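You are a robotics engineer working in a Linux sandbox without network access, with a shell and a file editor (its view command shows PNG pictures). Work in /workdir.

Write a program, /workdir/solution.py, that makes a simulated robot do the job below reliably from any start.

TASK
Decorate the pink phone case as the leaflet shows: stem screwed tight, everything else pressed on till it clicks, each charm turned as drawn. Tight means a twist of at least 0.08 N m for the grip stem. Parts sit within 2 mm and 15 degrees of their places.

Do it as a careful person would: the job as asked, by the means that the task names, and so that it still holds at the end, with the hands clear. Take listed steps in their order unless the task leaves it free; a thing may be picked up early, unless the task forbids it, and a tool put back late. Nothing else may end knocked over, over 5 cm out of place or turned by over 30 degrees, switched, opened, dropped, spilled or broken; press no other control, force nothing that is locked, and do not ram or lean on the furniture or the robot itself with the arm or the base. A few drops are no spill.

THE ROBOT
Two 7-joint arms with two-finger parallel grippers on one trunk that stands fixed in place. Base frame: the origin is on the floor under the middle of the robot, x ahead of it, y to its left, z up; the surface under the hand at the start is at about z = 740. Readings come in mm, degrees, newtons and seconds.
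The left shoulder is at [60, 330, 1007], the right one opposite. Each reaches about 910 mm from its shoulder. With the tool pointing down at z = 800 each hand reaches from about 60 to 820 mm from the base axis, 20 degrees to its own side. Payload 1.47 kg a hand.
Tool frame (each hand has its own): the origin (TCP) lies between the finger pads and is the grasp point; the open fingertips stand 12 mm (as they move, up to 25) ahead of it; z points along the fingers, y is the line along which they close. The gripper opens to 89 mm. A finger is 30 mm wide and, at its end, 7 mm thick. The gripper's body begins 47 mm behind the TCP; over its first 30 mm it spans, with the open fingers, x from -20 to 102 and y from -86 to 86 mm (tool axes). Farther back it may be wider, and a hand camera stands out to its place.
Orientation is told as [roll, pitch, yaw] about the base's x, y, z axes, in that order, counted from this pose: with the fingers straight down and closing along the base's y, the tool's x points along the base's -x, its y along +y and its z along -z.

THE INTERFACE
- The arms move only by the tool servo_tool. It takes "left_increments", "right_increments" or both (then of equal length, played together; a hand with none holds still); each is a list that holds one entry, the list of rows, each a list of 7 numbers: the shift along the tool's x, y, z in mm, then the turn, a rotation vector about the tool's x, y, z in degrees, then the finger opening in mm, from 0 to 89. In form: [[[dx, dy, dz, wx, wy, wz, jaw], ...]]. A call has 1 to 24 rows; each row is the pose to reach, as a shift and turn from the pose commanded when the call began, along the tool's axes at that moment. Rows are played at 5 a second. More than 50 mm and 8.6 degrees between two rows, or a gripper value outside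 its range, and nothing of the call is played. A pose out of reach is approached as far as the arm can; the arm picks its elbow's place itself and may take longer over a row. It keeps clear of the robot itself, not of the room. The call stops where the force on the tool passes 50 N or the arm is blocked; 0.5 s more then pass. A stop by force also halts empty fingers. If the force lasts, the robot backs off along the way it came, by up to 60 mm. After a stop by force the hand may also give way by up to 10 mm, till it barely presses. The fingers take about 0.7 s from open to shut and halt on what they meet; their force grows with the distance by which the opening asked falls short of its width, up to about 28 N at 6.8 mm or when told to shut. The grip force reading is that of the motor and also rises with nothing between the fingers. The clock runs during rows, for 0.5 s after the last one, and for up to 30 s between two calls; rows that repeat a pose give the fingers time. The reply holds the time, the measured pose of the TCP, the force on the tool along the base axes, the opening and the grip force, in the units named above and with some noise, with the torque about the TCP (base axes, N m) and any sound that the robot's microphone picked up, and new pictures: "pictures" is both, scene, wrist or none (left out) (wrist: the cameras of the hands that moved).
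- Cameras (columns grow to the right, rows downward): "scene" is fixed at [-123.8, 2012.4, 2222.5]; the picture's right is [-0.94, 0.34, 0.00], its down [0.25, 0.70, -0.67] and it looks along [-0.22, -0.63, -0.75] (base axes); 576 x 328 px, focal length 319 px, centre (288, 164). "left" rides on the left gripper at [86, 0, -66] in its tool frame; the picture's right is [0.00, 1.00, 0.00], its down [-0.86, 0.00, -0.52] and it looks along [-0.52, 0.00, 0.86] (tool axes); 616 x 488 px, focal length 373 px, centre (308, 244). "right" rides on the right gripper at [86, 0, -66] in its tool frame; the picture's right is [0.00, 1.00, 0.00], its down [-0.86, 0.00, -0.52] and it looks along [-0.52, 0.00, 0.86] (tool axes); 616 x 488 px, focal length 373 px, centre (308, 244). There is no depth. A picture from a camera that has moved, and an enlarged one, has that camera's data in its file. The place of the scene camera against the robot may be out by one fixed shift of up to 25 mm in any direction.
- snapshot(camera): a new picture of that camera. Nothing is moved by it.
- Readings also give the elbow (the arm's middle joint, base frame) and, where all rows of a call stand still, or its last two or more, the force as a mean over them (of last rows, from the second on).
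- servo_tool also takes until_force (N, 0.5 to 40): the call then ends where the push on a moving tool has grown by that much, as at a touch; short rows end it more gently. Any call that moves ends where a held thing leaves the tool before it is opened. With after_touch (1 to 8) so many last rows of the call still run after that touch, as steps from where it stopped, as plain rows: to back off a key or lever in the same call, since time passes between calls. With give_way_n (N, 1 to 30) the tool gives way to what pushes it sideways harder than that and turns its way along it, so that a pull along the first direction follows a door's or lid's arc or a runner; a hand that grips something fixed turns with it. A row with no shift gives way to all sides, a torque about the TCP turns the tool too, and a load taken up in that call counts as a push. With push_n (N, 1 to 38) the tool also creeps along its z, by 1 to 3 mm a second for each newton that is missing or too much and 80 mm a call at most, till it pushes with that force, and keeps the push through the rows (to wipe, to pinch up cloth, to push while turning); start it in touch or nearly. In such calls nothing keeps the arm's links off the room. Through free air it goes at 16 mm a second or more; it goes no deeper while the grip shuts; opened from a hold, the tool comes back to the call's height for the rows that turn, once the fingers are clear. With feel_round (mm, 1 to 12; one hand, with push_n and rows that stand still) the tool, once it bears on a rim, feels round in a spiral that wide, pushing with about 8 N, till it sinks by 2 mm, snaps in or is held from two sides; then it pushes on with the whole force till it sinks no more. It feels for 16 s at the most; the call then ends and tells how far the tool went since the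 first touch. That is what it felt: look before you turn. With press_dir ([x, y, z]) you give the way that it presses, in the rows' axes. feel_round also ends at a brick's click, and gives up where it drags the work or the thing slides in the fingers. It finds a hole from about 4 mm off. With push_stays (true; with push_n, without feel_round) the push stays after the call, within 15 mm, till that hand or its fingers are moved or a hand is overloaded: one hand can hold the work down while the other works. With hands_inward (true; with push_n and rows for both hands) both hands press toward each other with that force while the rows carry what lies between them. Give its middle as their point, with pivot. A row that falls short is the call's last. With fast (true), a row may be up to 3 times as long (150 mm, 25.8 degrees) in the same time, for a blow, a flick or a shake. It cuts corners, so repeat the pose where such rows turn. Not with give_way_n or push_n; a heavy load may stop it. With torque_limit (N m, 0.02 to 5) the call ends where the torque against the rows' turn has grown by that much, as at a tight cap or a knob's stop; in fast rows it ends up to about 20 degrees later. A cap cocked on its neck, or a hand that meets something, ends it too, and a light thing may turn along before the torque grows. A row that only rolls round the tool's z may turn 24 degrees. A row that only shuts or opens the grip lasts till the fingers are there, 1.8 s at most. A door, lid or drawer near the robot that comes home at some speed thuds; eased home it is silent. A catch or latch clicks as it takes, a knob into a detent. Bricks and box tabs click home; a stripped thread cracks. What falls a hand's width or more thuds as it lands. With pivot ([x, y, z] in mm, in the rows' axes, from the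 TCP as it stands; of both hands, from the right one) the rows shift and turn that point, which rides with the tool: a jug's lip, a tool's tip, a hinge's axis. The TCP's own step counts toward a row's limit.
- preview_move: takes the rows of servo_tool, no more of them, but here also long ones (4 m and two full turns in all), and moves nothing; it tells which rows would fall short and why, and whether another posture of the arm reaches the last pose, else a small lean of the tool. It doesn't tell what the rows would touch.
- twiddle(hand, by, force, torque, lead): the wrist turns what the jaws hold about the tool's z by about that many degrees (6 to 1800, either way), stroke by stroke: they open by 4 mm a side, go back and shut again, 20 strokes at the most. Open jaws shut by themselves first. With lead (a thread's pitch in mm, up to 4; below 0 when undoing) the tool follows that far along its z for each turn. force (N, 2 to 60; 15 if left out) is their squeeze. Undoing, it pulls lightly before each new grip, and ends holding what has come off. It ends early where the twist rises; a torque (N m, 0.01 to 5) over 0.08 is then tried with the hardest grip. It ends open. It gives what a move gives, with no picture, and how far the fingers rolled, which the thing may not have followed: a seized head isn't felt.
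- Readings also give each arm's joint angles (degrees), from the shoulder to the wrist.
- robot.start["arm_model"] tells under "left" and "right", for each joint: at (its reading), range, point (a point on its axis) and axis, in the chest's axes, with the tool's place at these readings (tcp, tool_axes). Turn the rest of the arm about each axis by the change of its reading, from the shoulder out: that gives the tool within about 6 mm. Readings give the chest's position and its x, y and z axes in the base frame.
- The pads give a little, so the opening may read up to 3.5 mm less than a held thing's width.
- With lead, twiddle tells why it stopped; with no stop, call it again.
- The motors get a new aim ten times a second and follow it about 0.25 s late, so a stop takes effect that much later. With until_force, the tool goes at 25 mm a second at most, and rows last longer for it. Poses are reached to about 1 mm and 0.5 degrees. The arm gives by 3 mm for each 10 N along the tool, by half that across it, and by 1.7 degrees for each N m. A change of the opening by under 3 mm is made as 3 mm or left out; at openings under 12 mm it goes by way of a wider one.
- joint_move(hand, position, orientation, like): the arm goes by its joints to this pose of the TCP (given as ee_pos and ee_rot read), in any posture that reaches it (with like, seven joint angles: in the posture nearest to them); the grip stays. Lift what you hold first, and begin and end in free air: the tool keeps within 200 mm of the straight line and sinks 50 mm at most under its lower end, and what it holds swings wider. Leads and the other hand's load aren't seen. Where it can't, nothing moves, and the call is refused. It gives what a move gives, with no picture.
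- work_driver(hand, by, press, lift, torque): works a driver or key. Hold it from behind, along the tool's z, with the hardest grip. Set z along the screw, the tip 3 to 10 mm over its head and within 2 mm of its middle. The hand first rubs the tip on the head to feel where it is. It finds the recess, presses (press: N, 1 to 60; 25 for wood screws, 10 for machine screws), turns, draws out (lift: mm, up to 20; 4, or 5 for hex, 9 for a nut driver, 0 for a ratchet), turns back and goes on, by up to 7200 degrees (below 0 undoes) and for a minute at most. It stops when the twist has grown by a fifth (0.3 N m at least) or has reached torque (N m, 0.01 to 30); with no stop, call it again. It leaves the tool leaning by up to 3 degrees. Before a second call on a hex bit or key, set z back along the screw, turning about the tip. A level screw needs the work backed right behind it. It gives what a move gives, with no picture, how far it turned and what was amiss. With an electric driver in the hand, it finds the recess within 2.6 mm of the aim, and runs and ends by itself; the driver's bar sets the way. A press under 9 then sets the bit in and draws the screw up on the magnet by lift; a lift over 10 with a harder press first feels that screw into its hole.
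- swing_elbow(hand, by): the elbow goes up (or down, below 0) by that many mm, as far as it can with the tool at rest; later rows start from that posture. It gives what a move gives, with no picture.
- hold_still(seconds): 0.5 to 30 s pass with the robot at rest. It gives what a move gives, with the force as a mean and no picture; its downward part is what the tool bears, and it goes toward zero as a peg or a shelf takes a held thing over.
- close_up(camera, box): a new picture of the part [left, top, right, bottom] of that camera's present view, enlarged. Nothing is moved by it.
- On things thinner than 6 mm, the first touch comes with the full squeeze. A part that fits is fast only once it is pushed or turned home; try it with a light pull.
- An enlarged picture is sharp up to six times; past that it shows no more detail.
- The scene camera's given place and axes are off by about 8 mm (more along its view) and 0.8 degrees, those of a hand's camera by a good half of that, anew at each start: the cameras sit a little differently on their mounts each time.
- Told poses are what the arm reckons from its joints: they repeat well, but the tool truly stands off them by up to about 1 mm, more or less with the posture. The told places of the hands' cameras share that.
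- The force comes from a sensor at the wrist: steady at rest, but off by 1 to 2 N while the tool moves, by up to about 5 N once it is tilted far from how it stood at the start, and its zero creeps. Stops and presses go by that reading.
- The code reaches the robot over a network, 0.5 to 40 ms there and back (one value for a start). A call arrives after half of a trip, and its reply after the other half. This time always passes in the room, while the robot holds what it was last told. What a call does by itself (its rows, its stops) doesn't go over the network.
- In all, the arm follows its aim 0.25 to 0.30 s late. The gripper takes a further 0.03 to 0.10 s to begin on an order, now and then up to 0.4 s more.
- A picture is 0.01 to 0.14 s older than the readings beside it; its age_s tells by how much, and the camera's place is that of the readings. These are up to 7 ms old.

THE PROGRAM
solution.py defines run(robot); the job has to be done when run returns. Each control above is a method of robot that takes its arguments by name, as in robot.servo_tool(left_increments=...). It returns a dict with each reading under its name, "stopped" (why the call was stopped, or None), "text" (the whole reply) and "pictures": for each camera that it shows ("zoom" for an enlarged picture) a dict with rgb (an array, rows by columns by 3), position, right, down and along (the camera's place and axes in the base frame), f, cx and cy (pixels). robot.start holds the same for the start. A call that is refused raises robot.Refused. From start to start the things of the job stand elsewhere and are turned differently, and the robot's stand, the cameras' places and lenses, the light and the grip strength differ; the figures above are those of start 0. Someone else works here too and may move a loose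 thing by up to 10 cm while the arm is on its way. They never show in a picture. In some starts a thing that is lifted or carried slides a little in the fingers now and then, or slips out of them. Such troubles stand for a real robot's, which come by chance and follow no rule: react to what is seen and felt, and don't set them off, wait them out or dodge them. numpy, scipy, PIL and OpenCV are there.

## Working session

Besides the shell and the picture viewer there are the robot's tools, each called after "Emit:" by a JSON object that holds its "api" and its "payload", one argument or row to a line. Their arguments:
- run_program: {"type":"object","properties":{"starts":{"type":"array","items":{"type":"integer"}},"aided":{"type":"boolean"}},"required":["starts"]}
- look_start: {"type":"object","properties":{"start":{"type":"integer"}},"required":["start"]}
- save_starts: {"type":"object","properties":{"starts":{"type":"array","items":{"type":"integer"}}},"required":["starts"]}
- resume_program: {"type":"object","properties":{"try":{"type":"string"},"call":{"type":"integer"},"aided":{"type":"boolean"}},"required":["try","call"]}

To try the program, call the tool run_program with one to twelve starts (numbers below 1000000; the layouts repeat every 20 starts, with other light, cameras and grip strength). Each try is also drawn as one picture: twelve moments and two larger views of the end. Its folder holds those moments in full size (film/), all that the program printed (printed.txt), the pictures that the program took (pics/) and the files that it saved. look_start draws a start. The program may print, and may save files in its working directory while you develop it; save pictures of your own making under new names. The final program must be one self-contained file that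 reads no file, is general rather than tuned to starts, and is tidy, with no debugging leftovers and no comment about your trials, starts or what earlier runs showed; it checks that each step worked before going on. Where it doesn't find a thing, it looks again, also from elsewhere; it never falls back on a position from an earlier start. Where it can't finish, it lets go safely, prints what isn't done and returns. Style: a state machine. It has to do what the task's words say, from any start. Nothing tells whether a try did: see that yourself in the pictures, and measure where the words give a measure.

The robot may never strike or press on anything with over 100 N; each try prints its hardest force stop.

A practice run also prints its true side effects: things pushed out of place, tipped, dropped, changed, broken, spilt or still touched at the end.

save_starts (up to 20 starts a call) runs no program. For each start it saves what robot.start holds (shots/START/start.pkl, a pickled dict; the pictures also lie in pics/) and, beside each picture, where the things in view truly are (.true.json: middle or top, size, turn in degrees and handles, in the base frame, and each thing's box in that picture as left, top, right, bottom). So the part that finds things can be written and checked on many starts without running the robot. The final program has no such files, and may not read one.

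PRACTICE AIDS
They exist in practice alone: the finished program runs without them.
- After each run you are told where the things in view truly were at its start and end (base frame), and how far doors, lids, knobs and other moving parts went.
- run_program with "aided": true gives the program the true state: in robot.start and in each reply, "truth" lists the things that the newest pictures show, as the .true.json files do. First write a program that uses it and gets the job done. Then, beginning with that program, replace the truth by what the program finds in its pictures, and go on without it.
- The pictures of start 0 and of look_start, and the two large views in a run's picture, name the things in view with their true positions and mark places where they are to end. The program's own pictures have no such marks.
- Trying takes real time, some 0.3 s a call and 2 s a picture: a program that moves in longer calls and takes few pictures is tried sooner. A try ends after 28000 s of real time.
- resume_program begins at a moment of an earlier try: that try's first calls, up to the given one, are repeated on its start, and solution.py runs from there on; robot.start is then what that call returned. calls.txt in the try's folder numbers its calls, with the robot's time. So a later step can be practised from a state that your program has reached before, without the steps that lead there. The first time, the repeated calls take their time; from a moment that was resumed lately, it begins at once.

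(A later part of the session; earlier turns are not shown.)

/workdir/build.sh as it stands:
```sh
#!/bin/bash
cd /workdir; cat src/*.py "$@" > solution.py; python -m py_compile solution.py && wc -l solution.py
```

```bash
cd /workdir && sed -n 900,1350p solution.py
```

```text
    _, labels, stats, centres = cv2.connectedComponentsWithStats(mask)
    found = []
    for k in np.flatnonzero(stats[1:, cv2.CC_STAT_AREA] > 20) + 1:
        place = view.on_level(centres[k] - 0.5, table + 12)
        area = stats[k, cv2.CC_STAT_AREA] / view.scale(place) ** 2 / np.linalg.norm(view.rays(centres[k]))
        if np.linalg.norm(place - view.camera.p) < 750 and place[0] > 120:
            found.append((place, unit(place - view.camera.p), area, belief[labels == k].mean()))
    return found


class Bench:
    """What is known of the table: the case, the fixed obstacles, and where the parts are or may be."""

    def __init__(self, case, parts):
        self.case, self.parts = case, parts
        self.leaflets, self.trays, self.spares = [], [], []
        self.spots = {part: [] for part in parts}
        self.misses = {part: [] for part in parts}
        self.poses, self.seated = {}, []

    @property
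    def table(self):
        return self.case.p[2] - CASE_ABOVE_TABLE

    def see_leaflets(self, views):
        blocks = [leaflet_block(view, outline, self.table)
                  for view in views for outline in paper_outlines(view, self.table)]
        self.leaflets = [block for block in blocks if block]

    def mask(self, view, near=None):
        """Marks the leaflets in a view, or just those near a point, so that their colours count for no part."""
        pixels = 4 * np.indices(view.size // 4).T + 1.5
        levels = np.arange(self.table + LEAFLET_EDGE_HEIGHT, view.camera.p[2], 40)
        points = np.array([view.on_level(pixels, z) for z in levels])
        pale = view.tones()[1] < 0.22
        for leaflet in self.leaflets:
            if near is None or leaflet.distance(near) < 50:
                gaps, edge = cv2.resize(leaflet.distance(points).min(0), view.size), -2
                while edge < 15 and (2.0 * pale[np.abs(gaps - edge) < 0.5] - 1.1).sum() > 0:
                    edge += 1
                view.blind |= gaps < edge
        return view

    def see_trays(self, views):
        level = self.table + TRAY_HEIGHT
        grid = np.moveaxis(np.mgrid[150:950:2.0, -650:650:2.0, level:level + 1][..., 0], 0, -1)
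        dark, seen = np.zeros((2, *grid.shape[:2]))
        for view in views:
            _, saturation, value = view.tones()
            shown = view.shows(view.project(grid)) * view.sample(finger_free(view).astype(np.float32), grid)
            dark += shown * view.sample(((value < 0.5) & (saturation < 0.28)).astype(np.float32), grid)
            seen += shown
        self.trays = []
        for outline in outlines(dark > 0.55 * seen + 0.01)[:12]:
            centre, size, yaw = cv2.minAreaRect(grid[outline[:, 1], outline[:, 0], :2].astype(np.float32))
            if np.abs(sorted(size) / TRAY_SIZE - 1).max() < 0.25:
                self.trays.append(Block.box(Pose(spin(yaw), [*centre, level]), size))

    def missed(self, part, spot):
        """How often a close look at this spot has not shown the part."""
        return sum(np.linalg.norm(spot - miss) < 20 for miss in self.misses[part])

    def likely_spots(self, views, part):
        """The places in these views where the part may lie, the likeliest first."""
        groups = []
        for view in views:
            for patch in patches(view, part, self.table):
                group = next((group for group in groups if np.linalg.norm(group[0][0] - patch[0]) < 16), None)
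                if group is None:
                    groups.append([patch])
                else:
                    group.append(patch)
        rated = []
        for group in groups:
            places, rays, areas, beliefs = map(np.array, zip(*group))
            pulls = np.eye(3) - 0.97 * rays[:, None] * rays[..., None]
            place = np.linalg.solve(pulls.sum(0), np.einsum("aij,aj->i", pulls, places))
            odd = np.abs(np.log(areas / (1.25 * part.footprint))).min()
            if odd < 1.3:
                doubt = odd + 0.4 * self.missed(part, place) + np.linalg.norm(place - self.case.p) / 600
                rated.append((doubt - beliefs.max() - 0.1 * min(len(group), 3), place))
        return [place for _, place in sorted(rated, key=lambda pair: pair[0])]

    def see_all(self, views):
        """Takes down the obstacles, where each part may lie, and the spare white charms in the trays."""
        self.see_leaflets(views)
        self.see_trays(views)
        views = [self.mask(view) for view in views]
        self.spots = {part: self.likely_spots(views, part) for part in self.parts}
        white = self.spots[self.parts[0]]
        self.spares = [place for place in white[1:] if any(tray.distance(place - 30 * UP) < 8 for tray in self.trays)]

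    def place(self, part, pose):
        """Takes down where a part lies. A leaflet's foot, which is known less well, cannot be in the same place."""
        self.poses[part], self.spots[part] = pose, [pose(part.shape.middle)]
        corners = pose(part.shape.corners)
        for leaflet in self.leaflets:
            overlap = leaflet.levels[6] - (corners @ leaflet.normals[6]).min()
            if leaflet.distance(corners).min() < 0 and overlap < 14:
                leaflet.levels -= overlap * leaflet.normals @ leaflet.normals[6]

    def seat(self, part):
        return Pose(self.case.R, self.case(part.seat))

    def near_seat(self, part, pose, sideways, above):
        miss = pose.p - self.case(part.seat)
        return pose.tilt < 15 and math.hypot(*miss[:2]) < sideways and miss[2] < above

    def twist(self, part, pose):
        """By how many degrees the part is turned otherwise than drawn."""
        angle = heading(pose.R[:, 0]) - heading(self.case.R[:, 0])
        return abs(wrap(angle, 360 / part.symmetry)) if part.symmetry else 0.0

    def at_rest(self, part, pose):
        """A pose as seen, made level if it nearly is, and laid on the table if it nearly touches.
        An upright part is laid a little lower, so that the fingers come too deep rather than too shallow."""
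        for way in (UP, -UP):
            if angle_between(pose.R[:, 2], way) < 5:
                pose = Pose(swing(pose.R[:, 2], way) @ pose.R, pose.p)
        height = pose(part.shape.corners)[:, 2].min() - self.table
        return pose.raised(-height - (pose.tilt < 5)) if height < 3 else pose

    def free_spots(self, part):
        """Points on the table in front of the case with room for the part, the roomiest first."""
        blocks = self.blocks(without=part)[1:]
        spots = [self.case.p + (x, y, -CASE_ABOVE_TABLE) for x in (-150, -180) for y in range(-120, 121, 40)]
        rated = [(min(45, *(block.distance(spot) for block in blocks)) - 0.03 * abs(spot[1]), spot) for spot in spots]
        return [spot for room, spot in sorted(rated, key=lambda pair: -pair[0]) if room > part.span + 8]

    def blocks(self, without=None):
        """All obstacles but one part."""
        blocks = [Block.box(Pose(np.eye(3), [0, 0, self.table]), (9000, 9000)), Block.box(self.case, CASE_SIZE),
                  Block.box(self.case.raised(JIG_HEIGHT - CASE_ABOVE_TABLE), JIG_SIZE), *self.trays, *self.leaflets]
        blocks += [Block.post(place + 9 * UP, 11) for place in self.spares]
        for part in self.parts:
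            pose = self.seat(part) if part in self.seated else self.poses.get(part)
            if part is not without and pose:
                blocks += [Block(pose(corners), pose.R) for corners in part.shape.pieces]
            elif part is not without and self.spots[part]:
                blocks.append(Block.post(self.spots[part][0] + (part.height + 2) * UP, part.span + 1))
        return blocks


# ---------------------------------------------------------------- choosing grips and ways

HOVER = 30.0
PICK_MARGIN = 4.0
RELEASE_MARGIN = 2.5
PITCHES = (0, -5, 5, -10, 10, -16, 16, -23, 23, -30, 30)
DEPTHS = (1.5, 0.8, 0.0, -0.8)
SHIFTS = (0, -4, 4, -7, 7, -10, 10)
PICK_STANCES = ((0, 0), (20, 0), (35, 0), (50, 0), (-15, 0), (-28, 0), (0, 10), (0, -10), (0, 20), (0, -20))
PUT_STANCES = ((-28, 0), (20, 0), (35, 0), (50, 0), (0, 25), (0, -25), (0, 45), (0, -45))


@functools.lru_cache(maxsize=256)
def hand_points(narrow, wide):
    """Points round the hand, in tool axes, while its opening goes from narrow to wide."""
    tip, half = fingertip(narrow), wide / 2
    profile = [(narrow / 2, tip), (half + 2, tip), (half + 7, tip), (half + 9.5, tip - 3.5), (half + 12, tip - 7),
               (half + 14, tip - 11), (half + 20, tip - 20), (half + 32, tip - 38)]
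    body = [(x, 58 + 0.4 * wide, -39) for x in (-28, 40, 110)] + [(-28, 0, -39), (122, 30, -45), (-68, 50, -90),
                                                                   (-60, 60, -200), (60, 60, -200)]
    half_hand = np.array([(x, y, z) for x in np.linspace(-15, 15, 7) for y, z in profile] + body)
    return np.vstack([half_hand, half_hand * [1, -1, 1]])


class Room:
    """Tells how far points stay from a set of blocks; height counts double, as it is known better."""

    def __init__(self, blocks):
        double = np.array([1.0] * 12 + [2.0, 2.0])
        self.normals = np.vstack([block.normals * double[:, None] for block in blocks]).T
        self.levels = np.concatenate([block.levels * double for block in blocks])

    def __call__(self, points):
        return (points @ self.normals - self.levels).reshape(len(points), -1, 14).max(2).min()


class Grip:
    """A way to hold a part: the tool's pose in the part's frame, the width between the pads, how much less that
    may turn out to be, the opening with which the fingers come, and their lean and roll for putting it down."""

    def __init__(self, tool, width, give, opening, stance=(0, 0), on_peg=False):
        self.tool, self.width, self.give = tool, width, give
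        self.opening, self.stance, self.on_peg = opening, stance, on_peg
        self.picking = tool(hand_points(width, opening))
        self.placing = tool(hand_points(width, width + 2 * RELEASE_MARGIN))


def pinch(points):
    """For pads that close along y on these points: their middle, their distance, and how far they touch askew."""
    across = points[:, 1]
    near, far = points[across < across.min() + 0.4], points[across > across.max() - 0.4]
    middle = (near.mean(0) + far.mean(0)) / 2
    middle[1] = (across.min() + across.max()) / 2
    askew = np.maximum(0, np.maximum(near.min(0) - far.max(0), far.min(0) - near.max(0)))
    return middle, np.ptp(across), math.hypot(askew[0], askew[2])


def head_grips(part, pitches=PITCHES, depths=DEPTHS):
    """The ways to hold a part's head that are fit for seating it, as (cost, grip), the surest first."""
    choices = sorted((2.5 * (part.name == "heart") * k + 0.12 * abs(pitch) + 0.02 * shift ** 2 + 1.2 * (1.5 - depth),
                      closing + flip - 90, pitch, shift, depth)
                     for k, (closing, spread) in enumerate(part.grips)
                     for flip in ((0, 180) if part.symmetry % 2 else (0,))
                     for pitch in ((0,) if part.name == "stem" else pitches)
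                     for shift in SHIFTS if abs(shift) + spread <= 10
                     for depth in depths if part.waist + depth - spread * abs(math.radians(pitch)) > 3)
    for cost, yaw, pitch, shift, depth in choices:
        middle, width, _ = pinch(part.shape.pieces[0] @ spin(yaw))
        R = tool_axes(yaw, pitch)
        tool = Pose(R, spin(yaw) @ middle - R @ [shift, 0, fingertip(width) - depth])
        yield cost, Grip(tool, width, 2.0, width + 2 * PICK_MARGIN, (pitch, 0))


def awkwardness(part, ups):
    """For each of these upward directions in the part's frame: how hard it is to take once it has toppled to rest."""
    arms, rests = part.shape.bulk.mean(0) - part.shape.corners, ups
    for _ in range(120):
        lowest = arms[(rests @ arms.T).argmax(1)]
        rests = unit(rests - 0.02 * unit(lowest - rests * (lowest * rests).sum(1, keepdims=True)))
    tilts, falls = np.degrees(np.arccos(np.clip([rests[:, 2], (rests * ups).sum(1)], -1, 1)))
    return np.interp(tilts, [0, 37, 43, 60, 160, 175], [0, 2, 8, 15, 15, 5]) + 0.09 * falls


def loose_grips(part, pose):
    """The ways to take a part however it lies, as (cost, grip). Firm ones that put it down handily come first."""
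    choices = []
    for yaw in heading(pose.R[:, 2 if 10 < pose.tilt < 170 else 0]) + np.arange(0, 360, 10):
        for pick in PICK_STANCES:
            R, puts = pose.R.T @ tool_axes(yaw, *pick), (pick, *PUT_STANCES)
            outcomes = awkwardness(part, unit([R @ tool_axes(0, *put)[2] + 0.2 * pose.R[2] for put in puts]))
            points, oblique = part.shape.points @ R, abs(R[2, 1]) * math.hypot(*R[:2, 1])
            for tip in np.arange(points[:, 2].min() + 5, points[:, 2].max(), 1.25 + part.span / 30):
                covered = points[points[:, 2] < tip - 1]
                middle, width, askew = pinch(covered)
                wedge = width - np.ptp(points[points[:, 2] < tip - 3, 1])
                cornered = max(0, width - min(np.ptp(covered @ spin(angle)[1]) for angle in (-15, 15)))
                cost = 10 * askew / width + 14 * oblique + 4 * wedge + 1.5 * cornered + 0.05 * math.hypot(*pick)
                choices += [(cost + outcome + 0.01 * math.hypot(*put) + 0.015 * shift ** 2 + 15 * (abs(shift) > 12),
                             R, width, (middle[0] - shift, middle[1], tip - fingertip(width)), put)
                            for put, outcome in zip(puts, outcomes) for shift in (*SHIFTS, -12, 12, -16, 16)
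                            if wedge < 1 and (put is pick or outcome < outcomes[0] - 1)]
    for cost, R, width, place, put in sorted(choices, key=lambda choice: choice[0]):
        yield cost, Grip(Pose(R, R @ place), width, 0.4 * width, width + 2 * PICK_MARGIN, put)


def stub_grips(part):
    """The ways to hold a part from below as (cost, grip): by its peg, or by its rim, crosswise to its head's grip."""
    width, level = part.stub
    closings = range(0, 360 // part.symmetry, 15) if part.symmetry and not level else (90,)
    for shift in (0, -4, 4, -8, 8, -11, 11):
        for closing in closings:
            R = spin(closing - 90)
            tool = Pose(R, R @ [-shift, 0, level - 0.3 - fingertip(width)])
            yield 0.012 * shift ** 2, Grip(tool, width, 2.5, width + 6, on_peg=not level)


class Plan:
    """A hand, its grip, the part's poses where it is taken and where it is brought, and the state that follows."""

    def __init__(self, hand, grip, source, target, then):
        self.hand, self.grip, self.source, self.target, self.then = hand, grip, source, target, then
        self.retries = 0


def sites(hand, room, grip, points, poses):
    """The poses of a part at which the hand can hold it, each as (cost, winding of the last joint, pose)."""
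    found = []
    for pose in poses:
        tool, clearance = pose @ grip.tool, room(pose(points))
        if clearance > 1.0 and all(map(hand.reaches, (tool, tool.raised(45), tool.backed(HOVER)))):
            length, winding, _ = hand.posture(tool)
            strain = 0.004 * max(0, length - 450) + 0.02 * max(0, abs(winding - 180) - 125)
            found.append((0.4 * max(0, 5 - clearance) ** 2 + strain, winding, pose))
    return found


def plan_move(room, hands, grips, sources, targets, then, limit, attempt=1):
    """The best plan that takes a part from one of the sources to one of targets(hand, grip), or None.
    Each further attempt favours coming from another side."""
    best, variety = None, min(attempt // 3, 3)
    for cost, grip in grips:
        if cost > limit:
            break
        for hand in hands:
            picks = sites(hand, room, grip, grip.picking, sources)
            puts = sites(hand, room, grip, grip.placing, targets(hand, grip)) if picks else []
            for pick_cost, wound, pick in picks:
                habit = variety * abs(wrap(wound - 67 * attempt)) / 180
                for put_cost, unwound, put in puts:
                    total = cost + pick_cost + put_cost + habit + 0.003 * abs(wound - unwound)
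                    if total < limit:
                        limit, best = total, Plan(hand, grip, pick, put, then)
    return best


def route(hand, room, goal, load):
    """The lowest way up, across and down to the goal that keeps the hand and its load clear, or None.
    A load is carried gently."""
    here = hand.command
    points = np.vstack([hand_points(min(hand.gap, hand.jaw, 40), max(hand.gap, hand.jaw)), *load])
    for lift in (0, 10, 20, 35, 50, 70, 100, 140, 190, 250, 320):
        level = min(here.p[2], goal.p[2]) + lift
        corners = [here, *(pose.raised(max(level - pose.p[2], 0)) for pose in (here, goal)), goal]
        across = hand.path(corners[1], corners[2], 8)
        if all(room(pose(points)) > 20 for pose in across):
            legs = [hand.path(a, b, 12 if load else step) for a, b, step in zip(corners, corners[1:], (20, 36, 20))
                    if np.linalg.norm(a.p - b.p) > 1 or b is corners[2]]
            return [pose for leg in legs for pose in leg + leg[-1:]]
    return None


# ---------------------------------------------------------------- the job

HANDOVER_HEIGHT = 150.0
TRIES_PER_PART = 24
RETRIES_PER_HOLD = 2
STEM_PITCH = 1.25
STEM_TORQUE = 0.14


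class Job:
    """The state machine. Each state is a method that returns the next one; Trouble leads to recover."""

    def __init__(self, robot):
        self.robot, self.sounds, latest = robot, set(), dict(robot.start)
        self.troubles = Trouble, robot.Refused, ValueError, IndexError, cv2.error
        self.hands = [Hand(robot, side, latest, self.sounds) for side in ("left", "right")]
        self.parts = leaflet_parts()
        self.bench = self.hand = self.part = self.plan = None
        self.tries, self.firm, self.doubted = 0, False, set()

    def run(self):
        state = self.survey
        while state:
            try:
                state = state()
            except self.troubles as trouble:
                print(f"{self.part.name if self.part else 'case'}: {trouble}")
                state = self.recover

    @property
    def home(self):
        """Whether the part at hand has clicked or been found firm."""
        return self.firm or "snap" in self.sounds

    # ---- moving about

    def other(self, hand):
        return self.hands[hand is self.hands[0]]

    def room(self):
        return Room(self.bench.blocks(without=self.part if any(hand.held for hand in self.hands) else None))

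    def can_stand(self, hand, room, pose):
        return hand.reaches(pose) and room(pose(hand_points(40, WIDE_OPEN))) > 25

    def travel(self, hand, goal):
        """Brings the hand to the goal, clear of all things on the table."""
        hand.parked = False
        hand.raise_elbow()
        way = route(hand, self.room(), goal, [hand.held(self.part.shape.corners)] if hand.held else [])
        stopped = hand.follow(way) if way else "there is no free way"
        if stopped:
            raise Trouble(stopped)
        hand.settle(goal, 1.5)
        if np.linalg.norm(hand.pose.p - goal.p) > 6:
            raise Trouble("the hand fell short of its goal")

    def park(self, hand):
        """Brings the hand to rest, open, high up at its own side."""
        if not hand.parked:
            place = np.array([340, hand.sign * 400, TABLE_HEIGHT + 280])
            pose = Pose(tool_axes(heading(place - hand.shoulder) + np.clip(hand.winding(hand.pose), 100, 260)), place)
            hand.jaw = WIDE_OPEN
            try:
                self.travel(hand, pose)
            finally:
                if hand.pose.p[2] > TABLE_HEIGHT + 220:
                    hand.straighten(pose)
            hand.parked = True

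    def go(self, hand, goal):
        """Makes this hand the one at work and brings it to the goal, after the other has made way."""
        self.park(self.other(hand))
        self.hand = hand
        self.travel(hand, goal)

    # ---- getting to know the bench

    def survey(self):
        """Looks over the table from above, finds the case, calibrates the cameras and maps the rest."""
        pictures = []
        for x, y, z, lean in ((340, 190, 360, 0), (430, 130, 380, -12), (250, 130, 380, 6), (380, 330, 400, -6)):
            for hand in self.hands:
                hand.straighten(Pose(tool_axes(0, lean), [x, hand.sign * y, TABLE_HEIGHT + z]))
                pictures.append((hand, hand.look()))
            case = agreed_case([view for _, view in pictures])
            if case and len(pictures) >= 4:
                break
        else:
            raise Trouble("it is nowhere to be seen")
        self.bench = Bench(case, self.parts)
        for hand, view in pictures:
            view.gains = white_balance(view, case)
        self.bench.see_leaflets([view for _, view in pictures])
        for hand in self.hands:
            self.calibrate(hand)
        for hand, view in pictures:
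            view.camera, view.gains = view.tool @ hand.mount, np.float32(hand.gains)
        self.bench.see_all([view for _, view in pictures])
        return self.choose

    def calibrate(self, hand):
        """Finds how the hand's camera sits on its mount, from the case's holes seen from several sides."""
        case, sightings, error = self.bench.case, [], None
        for yaw, lean, offset, distance in ((20, 0, (0, -40), 230), (20, 15, (0, 50), 200), (90, 0, (0, 0), 180),
                                            (90, -12, (-30, 0), 230), (160, 0, (0, 0), 220), (160, 15, (-50, 0), 200)):
            pose = hand.viewpoint(case.p + (*offset, 0), tool_axes(hand.sign * yaw, lean), distance)
            poses = (pose.shifted(back * unit((hand.shoulder - pose.p) * [1, 1, 0])) for back in range(0, 120, 10))
            pose = next((pose for pose in poses if self.can_stand(hand, self.room(), pose)), None)
            if pose:
                self.go(hand, pose)
                view = hand.look()
                holes = spot_holes(view, spot_case(view) or case, 13)
                if len(holes) >= 4:
                    sightings.append((view, holes))
                    hand.mount, case, error = calibrate(sightings, case)
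        if len(sightings) < 4 or error > 0.5:
            raise Trouble(f"the {hand.side} camera could not be calibrated")
        hand.case = self.bench.case = case
        hand.gains = np.median([white_balance(view, case) for view, _ in sightings], axis=0)

    def see_case(self, hand, aim):
        """Brings the case's pose up to date from its free holes; those near the aim count most."""
        view, case = hand.look(), hand.case
        covered = [part.name for part in self.bench.seated]
        holes = spot_holes(view, case, 5, [name for name in HOLES if name not in covered])
        if holes:
            places = np.array([case(place) for place, _ in holes])
            shifts = view.on_level([pixel for _, pixel in holes], case.p[2]) - places
            spreads = 0.1 + np.linalg.norm(places - aim, axis=1, keepdims=True) / 150

            def residuals(x):
                moved = np.cross(UP, places - aim) * math.radians(x[2]) + (x[0], x[1], 0)
                return np.r_[((moved - shifts) / spreads).ravel(), x[2] / 0.4]

            x = least_squares(residuals, np.zeros(3), loss="soft_l1").x
            hand.case = Pose(spin(x[2]) @ case.R, aim + (x[0], x[1], 0) + spin(x[2]) @ (case.p - aim))
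```

```bash
cd /workdir && sed -n 1350,1782p solution.py
```

```text
            hand.case = Pose(spin(x[2]) @ case.R, aim + (x[0], x[1], 0) + spin(x[2]) @ (case.p - aim))
        self.bench.case = hand.case

    # ---- finding a part

    def choose(self):
        """Goes on to the first part that is not yet seated."""
        if "pop" in self.sounds:
            self.doubt_neighbours()
        self.part = next((part for part in self.parts if part not in self.bench.seated), None)
        self.tries, self.firm = 0, False
        self.sounds.clear()
        return self.find if self.part else self.finish

    def doubt_neighbours(self):
        """Something has come loose: puts the pressed-on parts near the last one back on the list."""
        bench = self.bench
        for part in bench.seated[1:]:
            if np.linalg.norm(part.seat - self.part.seat) < 55 and part not in self.doubted:
                self.doubted.add(part)
                bench.seated.remove(part)
                bench.place(part, bench.seat(part))

    def find(self):
        """Looks closely where the part should be; failing that, searches ever more widely."""
        part, bench = self.part, self.bench
        self.tries += 1
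        if self.tries > TRIES_PER_PART:
            return self.finish
        for attempt in range(4):
            if attempt:
                self.search(attempt)
            for spot in bench.spots[part][:attempt + 1]:
                pose = self.inspect(spot)
                if pose:
                    bench.place(part, pose)
                    return self.decide
                bench.misses[part].append(spot)
        self.tries += TRIES_PER_PART // 4
        raise Trouble("it is nowhere to be seen")

    def search(self, attempt):
        """Takes new pictures of the table, first round the part's last place, then all over."""
        bench, part = self.bench, self.part
        bench.poses.pop(part, None)
        last = [(spot + (x, y, 0), 0) for spot in bench.spots[part][:1] for x, y in ((-60, -70), (30, 70))]
        grid = [(bench.case.p + (x, y, 0), 0 if attempt == 2 else 70) for y in (280, 0, -280) for x in (-130, 110)]
        views = []
        for point, yaw in last if attempt == 1 and last else grid:
            hand = min(self.hands, key=lambda hand: np.linalg.norm(hand.shoulder - point) - 120 * (hand is self.hand))
            yaw = heading(point - hand.shoulder) + hand.sign * (35 + yaw)
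            poses = (hand.viewpoint(point, tool_axes(yaw, lean), 370, -8) for lean in (15, 5, -5, -15, -25))
            pose = next((pose for pose in poses if self.can_stand(hand, self.room(), pose)), None)
            if pose:
                hand.jaw = WIDE_OPEN
                self.go(hand, pose)
                views.append(bench.mask(hand.look()))
        bench.spots[part] = bench.likely_spots(views, part)

    def sight(self, hand, part, point, margin):
        """A close picture of a part that is expected at this point."""
        return Sight(self.bench.mask(hand.look_at(point, part.shape.radius + margin), point), part, point)

    def viewpoints(self, spot, avoid):
        """A hand and two poses from which its camera sees the spot from left and right, at a yaw not yet used."""
        room, choices = self.room(), []
        for hand in self.hands:
            favoured = (hand.winding(hand.pose) + 110 * self.bench.missed(self.part, spot)) % 360
            for winding in range(30, 331, 20):
                yaw = heading(spot - hand.shoulder) + winding
                if any(abs(wrap(yaw - used)) < 55 for used in avoid):
                    continue
                for lean, distance in ((6, 175), (-6, 175), (-18, 175), (-30, 175), (22, 175), (38, 175), (-30, 240)):
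                    poses = [hand.viewpoint(spot, tool_axes(yaw, lean), distance, -12, right) for right in (-20, 20)]
                    if all(self.can_stand(hand, room, pose) for pose in poses):
                        poses.sort(key=lambda pose: np.linalg.norm(pose.p - hand.pose.p))
                        cost = np.linalg.norm(hand.shoulder - spot) + distance + 4 * abs(lean - 6)
                        choices.append((cost + 0.5 * abs(winding - favoured), hand, yaw, poses))
                        break
        return min(choices, key=lambda choice: choice[0])[1:] if choices else (None, None, [])

    def inspect(self, spot):
        """The part's pose, if close pictures show it at this spot."""
        part, sights, yaws, fit = self.part, [], [], None
        for _ in range(2):
            hand, yaw, poses = self.viewpoints(spot, yaws)
            yaws.append(yaw)
            for pose in poses:
                hand.jaw = WIDE_OPEN
                self.go(hand, pose)
                sight = self.sight(hand, part, spot, 14)
                if len(sight.blob) < 30 * sight.scale ** 2 and not sights:
                    return None
                if not sights:
                    spot = sight.view.on_level(sight.blob.mean(0), spot[2])
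                sights.append(sight)
            fit = locate(part, sights)
            if not poses or not fit or fit.outline < 0.45 or (fit.good and fit.pose.tilt < 50):
                break
        return fit.pose if fit and fit.good else None

    # ---- deciding how to take it

    def decide(self):
        """Plans to seat the part at once, or else to hand it over, or else to lay it down more handily."""
        part, bench = self.part, self.bench
        pose = bench.poses[part]
        if bench.near_seat(part, pose, 4.5, 2.5) and bench.twist(part, pose) < 11:
            if self.home:
                return self.accept
            if part in self.doubted:
                return self.tamp
        pose = bench.at_rest(part, pose)
        plan = functools.partial(plan_move, Room(bench.blocks(without=part)), self.hands, attempt=self.tries)
        self.plan = (pose.tilt < 65 and plan(head_grips(part), part.twins(pose, 5), self.seats, self.gauge, 14)
                     or pose.tilt > 140 and plan(stub_grips(part), part.twins(pose, 5), self.offers, self.hand_over, 14)
                     or plan(loose_grips(part, pose), [pose], self.rests, self.set_down, 55))
        if not self.plan:
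            raise Trouble("there is no way to take it")
        in_place = self.plan.then == self.gauge and bench.near_seat(part, pose, 4.5, part.reach + 2)
        return self.reseat if in_place and (self.home or self.tries % 4) else self.pick

    def seats(self, hand, grip):
        """The poses in which the part sits as drawn; for the stem, those that leave the wrist room to turn."""
        seats = self.part.twins(self.bench.seat(self.part))
        return [seat for seat in seats if self.part.name != "stem" or hand.winding(seat @ grip.tool) > 230]

    def rests(self, hand, grip):
        """Poses in which the part, so held, may be put down on the table."""
        turns = [tool_axes(yaw, *grip.stance) @ grip.tool.R.T for yaw in range(0, 360, 30)]
        return [Pose(R, spot + (3 - (self.part.shape.corners @ R[2]).min()) * UP)
                for spot in self.bench.free_spots(self.part)[:2] for R in turns]

    def offers(self, hand, grip):
        """Poses in which this hand holds the part's head out to the other."""
        bench = self.bench
        station = [max(bench.case.p[0] - 130, 410), bench.case.p[1] / 2, bench.table + HANDOVER_HEIGHT]
        return [Pose(swing(UP, [0, -hand.sign, 0]) @ spin(roll), station) for roll in range(0, 360, 30)]

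    # ---- taking and carrying it

    def approach(self):
        """Goes over the part, makes sure that it is still there, and takes hold of it."""
        hand, grip = self.plan.hand, self.plan.grip
        tool = self.plan.source @ grip.tool
        hand.jaw = grip.opening
        self.go(hand, tool.backed(HOVER))
        fit = self.see_source(self.plan, np.eye(3))
        if fit.outline < 0.5 or fit.amiss > 0.35:
            raise Trouble("it is no longer where it was")
        self.grasp(self.plan, fit.pose.p)

    def see_source(self, plan, axes):
        """A last look at the part that is to be taken. Its place along the last of the axes is taken as known."""
        sight = self.sight(plan.hand, self.part, plan.source(self.part.shape.middle), 8)
        return Fit(self.part, [sight], plan.source, (plan.source, axes, (0.5, 0.5, 3, 3, 3, 0.05)))

    def grasp(self, plan, place):
        """Goes in and closes on the part at this place."""
        hand, grip, source = plan.hand, plan.grip, Pose(plan.source.R, place)
        tool = source @ grip.tool
        along = tool.R[:, 2]
        near = tool.backed(4 * grip.on_peg)
        if hand.move(near, 6, until_force=6):
            raise Trouble("the fingers met something on the way")
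        hand.settle(near)
        if grip.on_peg and hand.touch(tool.backed(-2.5)):
            source = source.shifted(along * (along @ (hand.pose.p - tool.p)))
        hand.set_jaw(0)
        if not -grip.give < hand.gap - grip.width < 1.5 + grip.give / 4:
            raise Trouble("the fingers did not close on it as planned")
        hand.held = hand.pose.inverse @ source

    def pick(self):
        self.approach()
        return self.carry

    def carry(self):
        """Lifts the part and brings it over its target."""
        hand, plan = self.hand, self.plan
        self.bench.poses.pop(self.part, None)
        stopped = hand.move(hand.command.raised(12), 4, until_force=6)
        if stopped:
            raise Trouble(stopped)
        self.firm = False
        self.sounds.discard("snap")
        hover = 12 if plan.then == self.set_down else HOVER + self.part.shape.radius / 2
        self.go(hand, (plan.target @ plan.grip.tool).raised(hover))
        return plan.then

    def hand_over(self):
        """The other hand takes the part by its head, which leaves it upright in the fingers."""
        giver, taker = self.hand, self.other(self.hand)
        grips, sources = list(head_grips(self.part, (0,), DEPTHS[1:])), self.part.twins(giver.pose @ giver.held, 180)
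        plan = (plan_move(self.room(), [taker], grips, sources, self.seats, self.gauge, 14)
                or plan_move(self.room(), [taker], grips, sources, self.rests, self.set_down, 14))
        if not plan:
            raise Trouble("the other hand cannot take it")
        tool = plan.source @ plan.grip.tool
        taker.jaw, leaving = plan.grip.opening, taker
        try:
            self.travel(taker, tool.backed(3 * HOVER))
            taker.move(tool.backed(HOVER), 15)
            fit = self.see_source(plan, plan.source.R)
            self.grasp(plan, fit.pose.p if fit.outline > 0.5 else plan.source.p)
            self.hand, self.plan, leaving = taker, plan, giver
        finally:
            leaving.let_go(6)
            leaving.withdraw(80, 0)
        self.park(giver)
        return self.carry

    def put_aside(self):
        """Gives up this hold: the part is to be laid on the table and taken anew."""
        hand, grip = self.hand, self.plan.grip
        places = sites(hand, self.room(), grip, grip.placing, self.rests(hand, grip))
        if not places:
            raise Trouble("there is no place to put it down")
        self.plan = Plan(hand, grip, None, min(places, key=lambda place: place[0])[2], self.set_down)
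        return self.carry

    def set_down(self):
        """Lays the part on the table."""
        hand = self.hand
        self.lower(self.plan.target @ hand.held.inverse)
        self.bench.spots[self.part] = [(hand.pose @ hand.held)(self.part.shape.middle)]
        hand.let_go(RELEASE_MARGIN)
        hand.withdraw()
        return self.find

    # ---- fitting it

    def aim(self):
        """The part's seat, turned as planned, and as the hand last saw the case."""
        seat = Pose(self.hand.case.R, self.hand.case(self.part.seat))
        if not self.part.symmetry:
            return Pose(self.plan.target.R, seat.p)
        return max(self.part.twins(seat), key=lambda twin: twin.R[:, 0] @ self.plan.target.R[:, 0])

    def see_stem(self):
        """Brings the case's pose up to date from the stem."""
        hand, stem = self.hand, self.parts[0]
        seat = Pose(hand.case.R, hand.case(stem.seat))
        sight = self.sight(hand, stem, seat(stem.shape.middle), 6)
        fit = Fit(stem, [sight], seat, (seat, np.eye(3), (0.1, 0.1, 1, 3, 3, 0.05)))
        if fit.outline > 0.4:
            hand.case = hand.case.shifted((fit.pose.p - seat.p) * [1, 1, 0])

    def see_hold(self):
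        """Finds how the part has slid along the fingers or turned about their closing line. Tells whether it could."""
        part, hand = self.part, self.hand
        expected = hand.pose @ hand.held
        sight = self.sight(hand, part, expected(part.shape.middle), 8)
        axes = spin(heading(hand.pose.R[:, 1]) - 90)
        prior = expected, axes, (1.5, 5, 2, 5, 1, 0.05)
        fit = max((Fit(part, [sight], expected.shifted(shift * axes[:, 0]), prior) for shift in (0, -2.5, 2.5, -5, 5)),
                  key=lambda fit: fit.score)
        if fit.outline < 0.4:
            return False
        pitch = turn_of(fit.pose.R @ expected.R.T) @ axes[:, 1]
        hand.held = hand.pose.inverse @ Pose(turn(pitch * (abs(pitch) > 6) * axes[:, 1]) @ expected.R, fit.pose.p)
        return True

    def line_up(self, exactly):
        """Looks at the seat and at the part in the fingers. Returns the tool's pose that would join them."""
        hand = self.hand
        if self.part.name == "disc":
            self.see_stem()
        else:
            self.see_case(hand, self.aim().p)
        if not self.see_hold() and (exactly or not hand.holding):
            raise Trouble("it is not in the fingers as it should be")
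        tool = self.aim() @ hand.held.inverse
        if self.room()(tool.raised(2)(hand_points(hand.gap, hand.gap + 3))) < 0:
            self.plan.retries = RETRIES_PER_HOLD
            raise Trouble("it has slid too far in the fingers")
        return tool

    def lower(self, tool):
        """Lowers the held part toward this pose of the tool till it touches."""
        hand = self.hand
        stopped = hand.move(tool.raised(7), 8, until_force=6)
        if not stopped:
            hand.settle(tool.raised(7))
            hand.touch(tool.raised(-8))
        if not hand.holding:
            raise Trouble("it slipped out of the fingers")

    def height(self):
        """How far the held part is above its seat."""
        return (self.hand.pose @ self.hand.held).p[2] - self.aim().p[2]

    def gauge(self):
        """Touches down beside the seat, which tells how low the part hangs in the fingers."""
        hand, part = self.hand, self.part
        beside = 5.5 * math.copysign(1, part.seat[0]) * hand.case.R[:, 0] + part.reach * UP
        self.lower(self.line_up(exactly=False).shifted(beside))
        hand.held = hand.pose.inverse @ (hand.pose @ hand.held).raised(part.reach - self.height())
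        hand.move(hand.command.raised(10), 5)
        hand.move((self.aim() @ hand.held.inverse).raised(HOVER))
        return self.insert

    def insert(self):
        """Lowers the part onto its seat."""
        self.lower(self.line_up(exactly=True))
        return self.screw if self.part.name == "stem" else self.press_home

    def reseat(self):
        """Takes hold of a part that already sits in its seat, and turns it as drawn."""
        self.approach()
        hand = self.hand
        hand.move(Pose(self.aim().R, (hand.pose @ hand.held).p) @ hand.held.inverse, 2, until_force=8)
        return self.screw if self.part.name == "stem" else self.release if self.home else self.press_home

    def press_home(self):
        """Feels for the hole if need be, then presses ever harder till the part clicks."""
        hand, entered = self.hand, self.part.reach - 1.6
        hand.press(6)
        if self.height() > entered:
            hand.push(10, feel_round=3)
        if self.height() > entered and not self.home:
            raise Trouble("it does not go into its seat")
        for force in (17, 25):
            if not self.home:
                hand.press(force)
        return self.release

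    def screw(self):
        """Starts the thread under a light push, then turns the stem stroke by stroke till it is tight."""
        hand, grip = self.hand, self.plan.grip
        axis = hand.held.p
        for _ in range(2):
            hand.push(5, range(8, 97, 8), pivot=axis.tolist(), torque_limit=STEM_TORQUE)
        centre = hand.pose(axis)
        self.bench.spots[self.part] = [centre + self.part.shape.middle]
        hand.held = None
        for _ in range(6):
            hand.set_jaw(grip.opening)
            hand.settle(Pose(hand.command.R, [*centre[:2], hand.case.p[2] + 3.5 + fingertip(grip.width)]))
            reply = hand.note(self.robot.twiddle(hand=hand.side, by=240, force=20, torque=STEM_TORQUE, lead=STEM_PITCH))
            hand.relax()
            if "torque asked for" in reply["text"]:
                self.firm = True
                return self.release
        raise Trouble("it does not get tight")

    def release(self):
        self.hand.let_go(RELEASE_MARGIN)
        self.hand.withdraw()
        return self.check

    def check(self):
        """Makes sure that the part is in its place, turned as drawn, and home."""
        part, hand, bench = self.part, self.hand, self.bench
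        hand.set_jaw(WIDE_OPEN)
        self.see_case(hand, bench.seat(part).p)
        seat = bench.seat(part)
        bench.place(part, seat)
        sight = self.sight(hand, part, seat(part.shape.middle), 10)
        prior = seat, np.eye(3), (1, 1, 10, 3, 3, 0.05)
        fit = max((Fit(part, [sight], seat.shifted((x, y, 0)), prior) for x, y in [(0, 0), *polygon(2.5, 4)]),
                  key=lambda fit: fit.score)
        if fit.outline < 0.5 or not bench.near_seat(part, fit.pose, 4, 1) or bench.twist(part, fit.pose) > 10:
            raise Trouble("it does not look as drawn")
        return self.accept if self.home else self.tamp

    def tamp(self):
        """Presses the part home with the shut fingertips."""
        part, bench = self.part, self.bench
        top, room = bench.seat(part).p + part.height * UP, Room(bench.blocks(without=part))
        choices = []
        for hand in self.hands:
            for lean in (0, -8, 8, -16, 16):
                for R in (tool_axes(yaw, lean) for yaw in range(0, 360, 15)):
                    pose = Pose(R, top - fingertip(0) * R[:, 2])
                    if hand.reaches(pose.raised(HOVER)):
                        detour = 2 * (hand is not self.hand) + 0.01 * angle_between(R[:, 0], hand.pose.R[:, 0])
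                        choices.append((0.3 * abs(lean) + detour - min(room(pose(hand_points(0, 0))), 6), hand, pose))
        _, hand, pose = min(choices, key=lambda choice: choice[0])
        hand.jaw = 0
        self.go(hand, pose.raised(HOVER))
        hand.move(pose.raised(6), 8, until_force=6)
        hand.settle(pose.raised(6))
        hand.touch(pose.raised(-4))
        hand.press(32)
        hand.withdraw()
        self.firm = part in self.doubted
        if not self.home:
            raise Trouble("it would not click home")
        return self.check

    def accept(self):
        self.bench.seated.append(self.part)
        return self.choose

    # ---- endings

    def recover(self):
        """Frees the hand. With the part still in the fingers, tries again or puts it aside; else looks afresh."""
        self.tries += 1
        hand = self.hand
        if self.tries > TRIES_PER_PART + 4:
            return self.finish
        if hand and not hand.parked:
            hand.relax()
            if hand.holding and not hand.withdraw(4, 20):
                self.plan.retries += 1
                return self.put_aside if self.plan.retries > RETRIES_PER_HOLD else self.carry
            if hand.held:
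                self.bench.spots[self.part] = [np.array([*hand.pose.p[:2], self.bench.table + 15])]
            hand.let_go(RELEASE_MARGIN)
            hand.withdraw()
            self.park(hand)
        return self.find if self.part else self.survey

    def finish(self):
        """Puts down what is still held, clears the hands away and tells how far the job got."""
        for hand in self.hands if self.bench else ():
            try:
                if hand.holding:
                    hand.move(hand.command.raised(-250), 8, until_force=3)
                    hand.let_go(RELEASE_MARGIN)
                    hand.withdraw()
                self.park(hand)
            except self.troubles as trouble:
                print(f"parking: {trouble}")
        left = [part.name for part in self.parts if not self.bench or part not in self.bench.seated]
        print("Not done: " + ", ".join(left) if left else "The case is decorated.")
        return None


def run(robot):
    Job(robot).run()
```

```bash
cd /workdir && printf '\n\n' >> src/10_geom.py && ./build.sh && grep -n -B4 -A1 '^# -----' solution.py | grep -c . && sed -n 92,104p solution.py && grep -nE 'truth|open\(|pickle|savez|imwrite|TODO|debug' solution.py; cp -r src bak/src_054; md5sum solution.py; python -m pyflakes solution.py 2>&1 | head
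```

```text
1784 solution.py
55

    def shifted(self, shift):
        return Pose(self.R, self.p + shift)

    def raised(self, height):
        return Pose(self.R, self.p + height * UP)

    def backed(self, distance):
        return Pose(self.R, self.p - distance * self.R[:, 2])


# ---------------------------------------------------------------- hands and cameras

33f425d6d67d451774691e2edb1fd71a  solution.py
python3.13: No module named pyflakes
```

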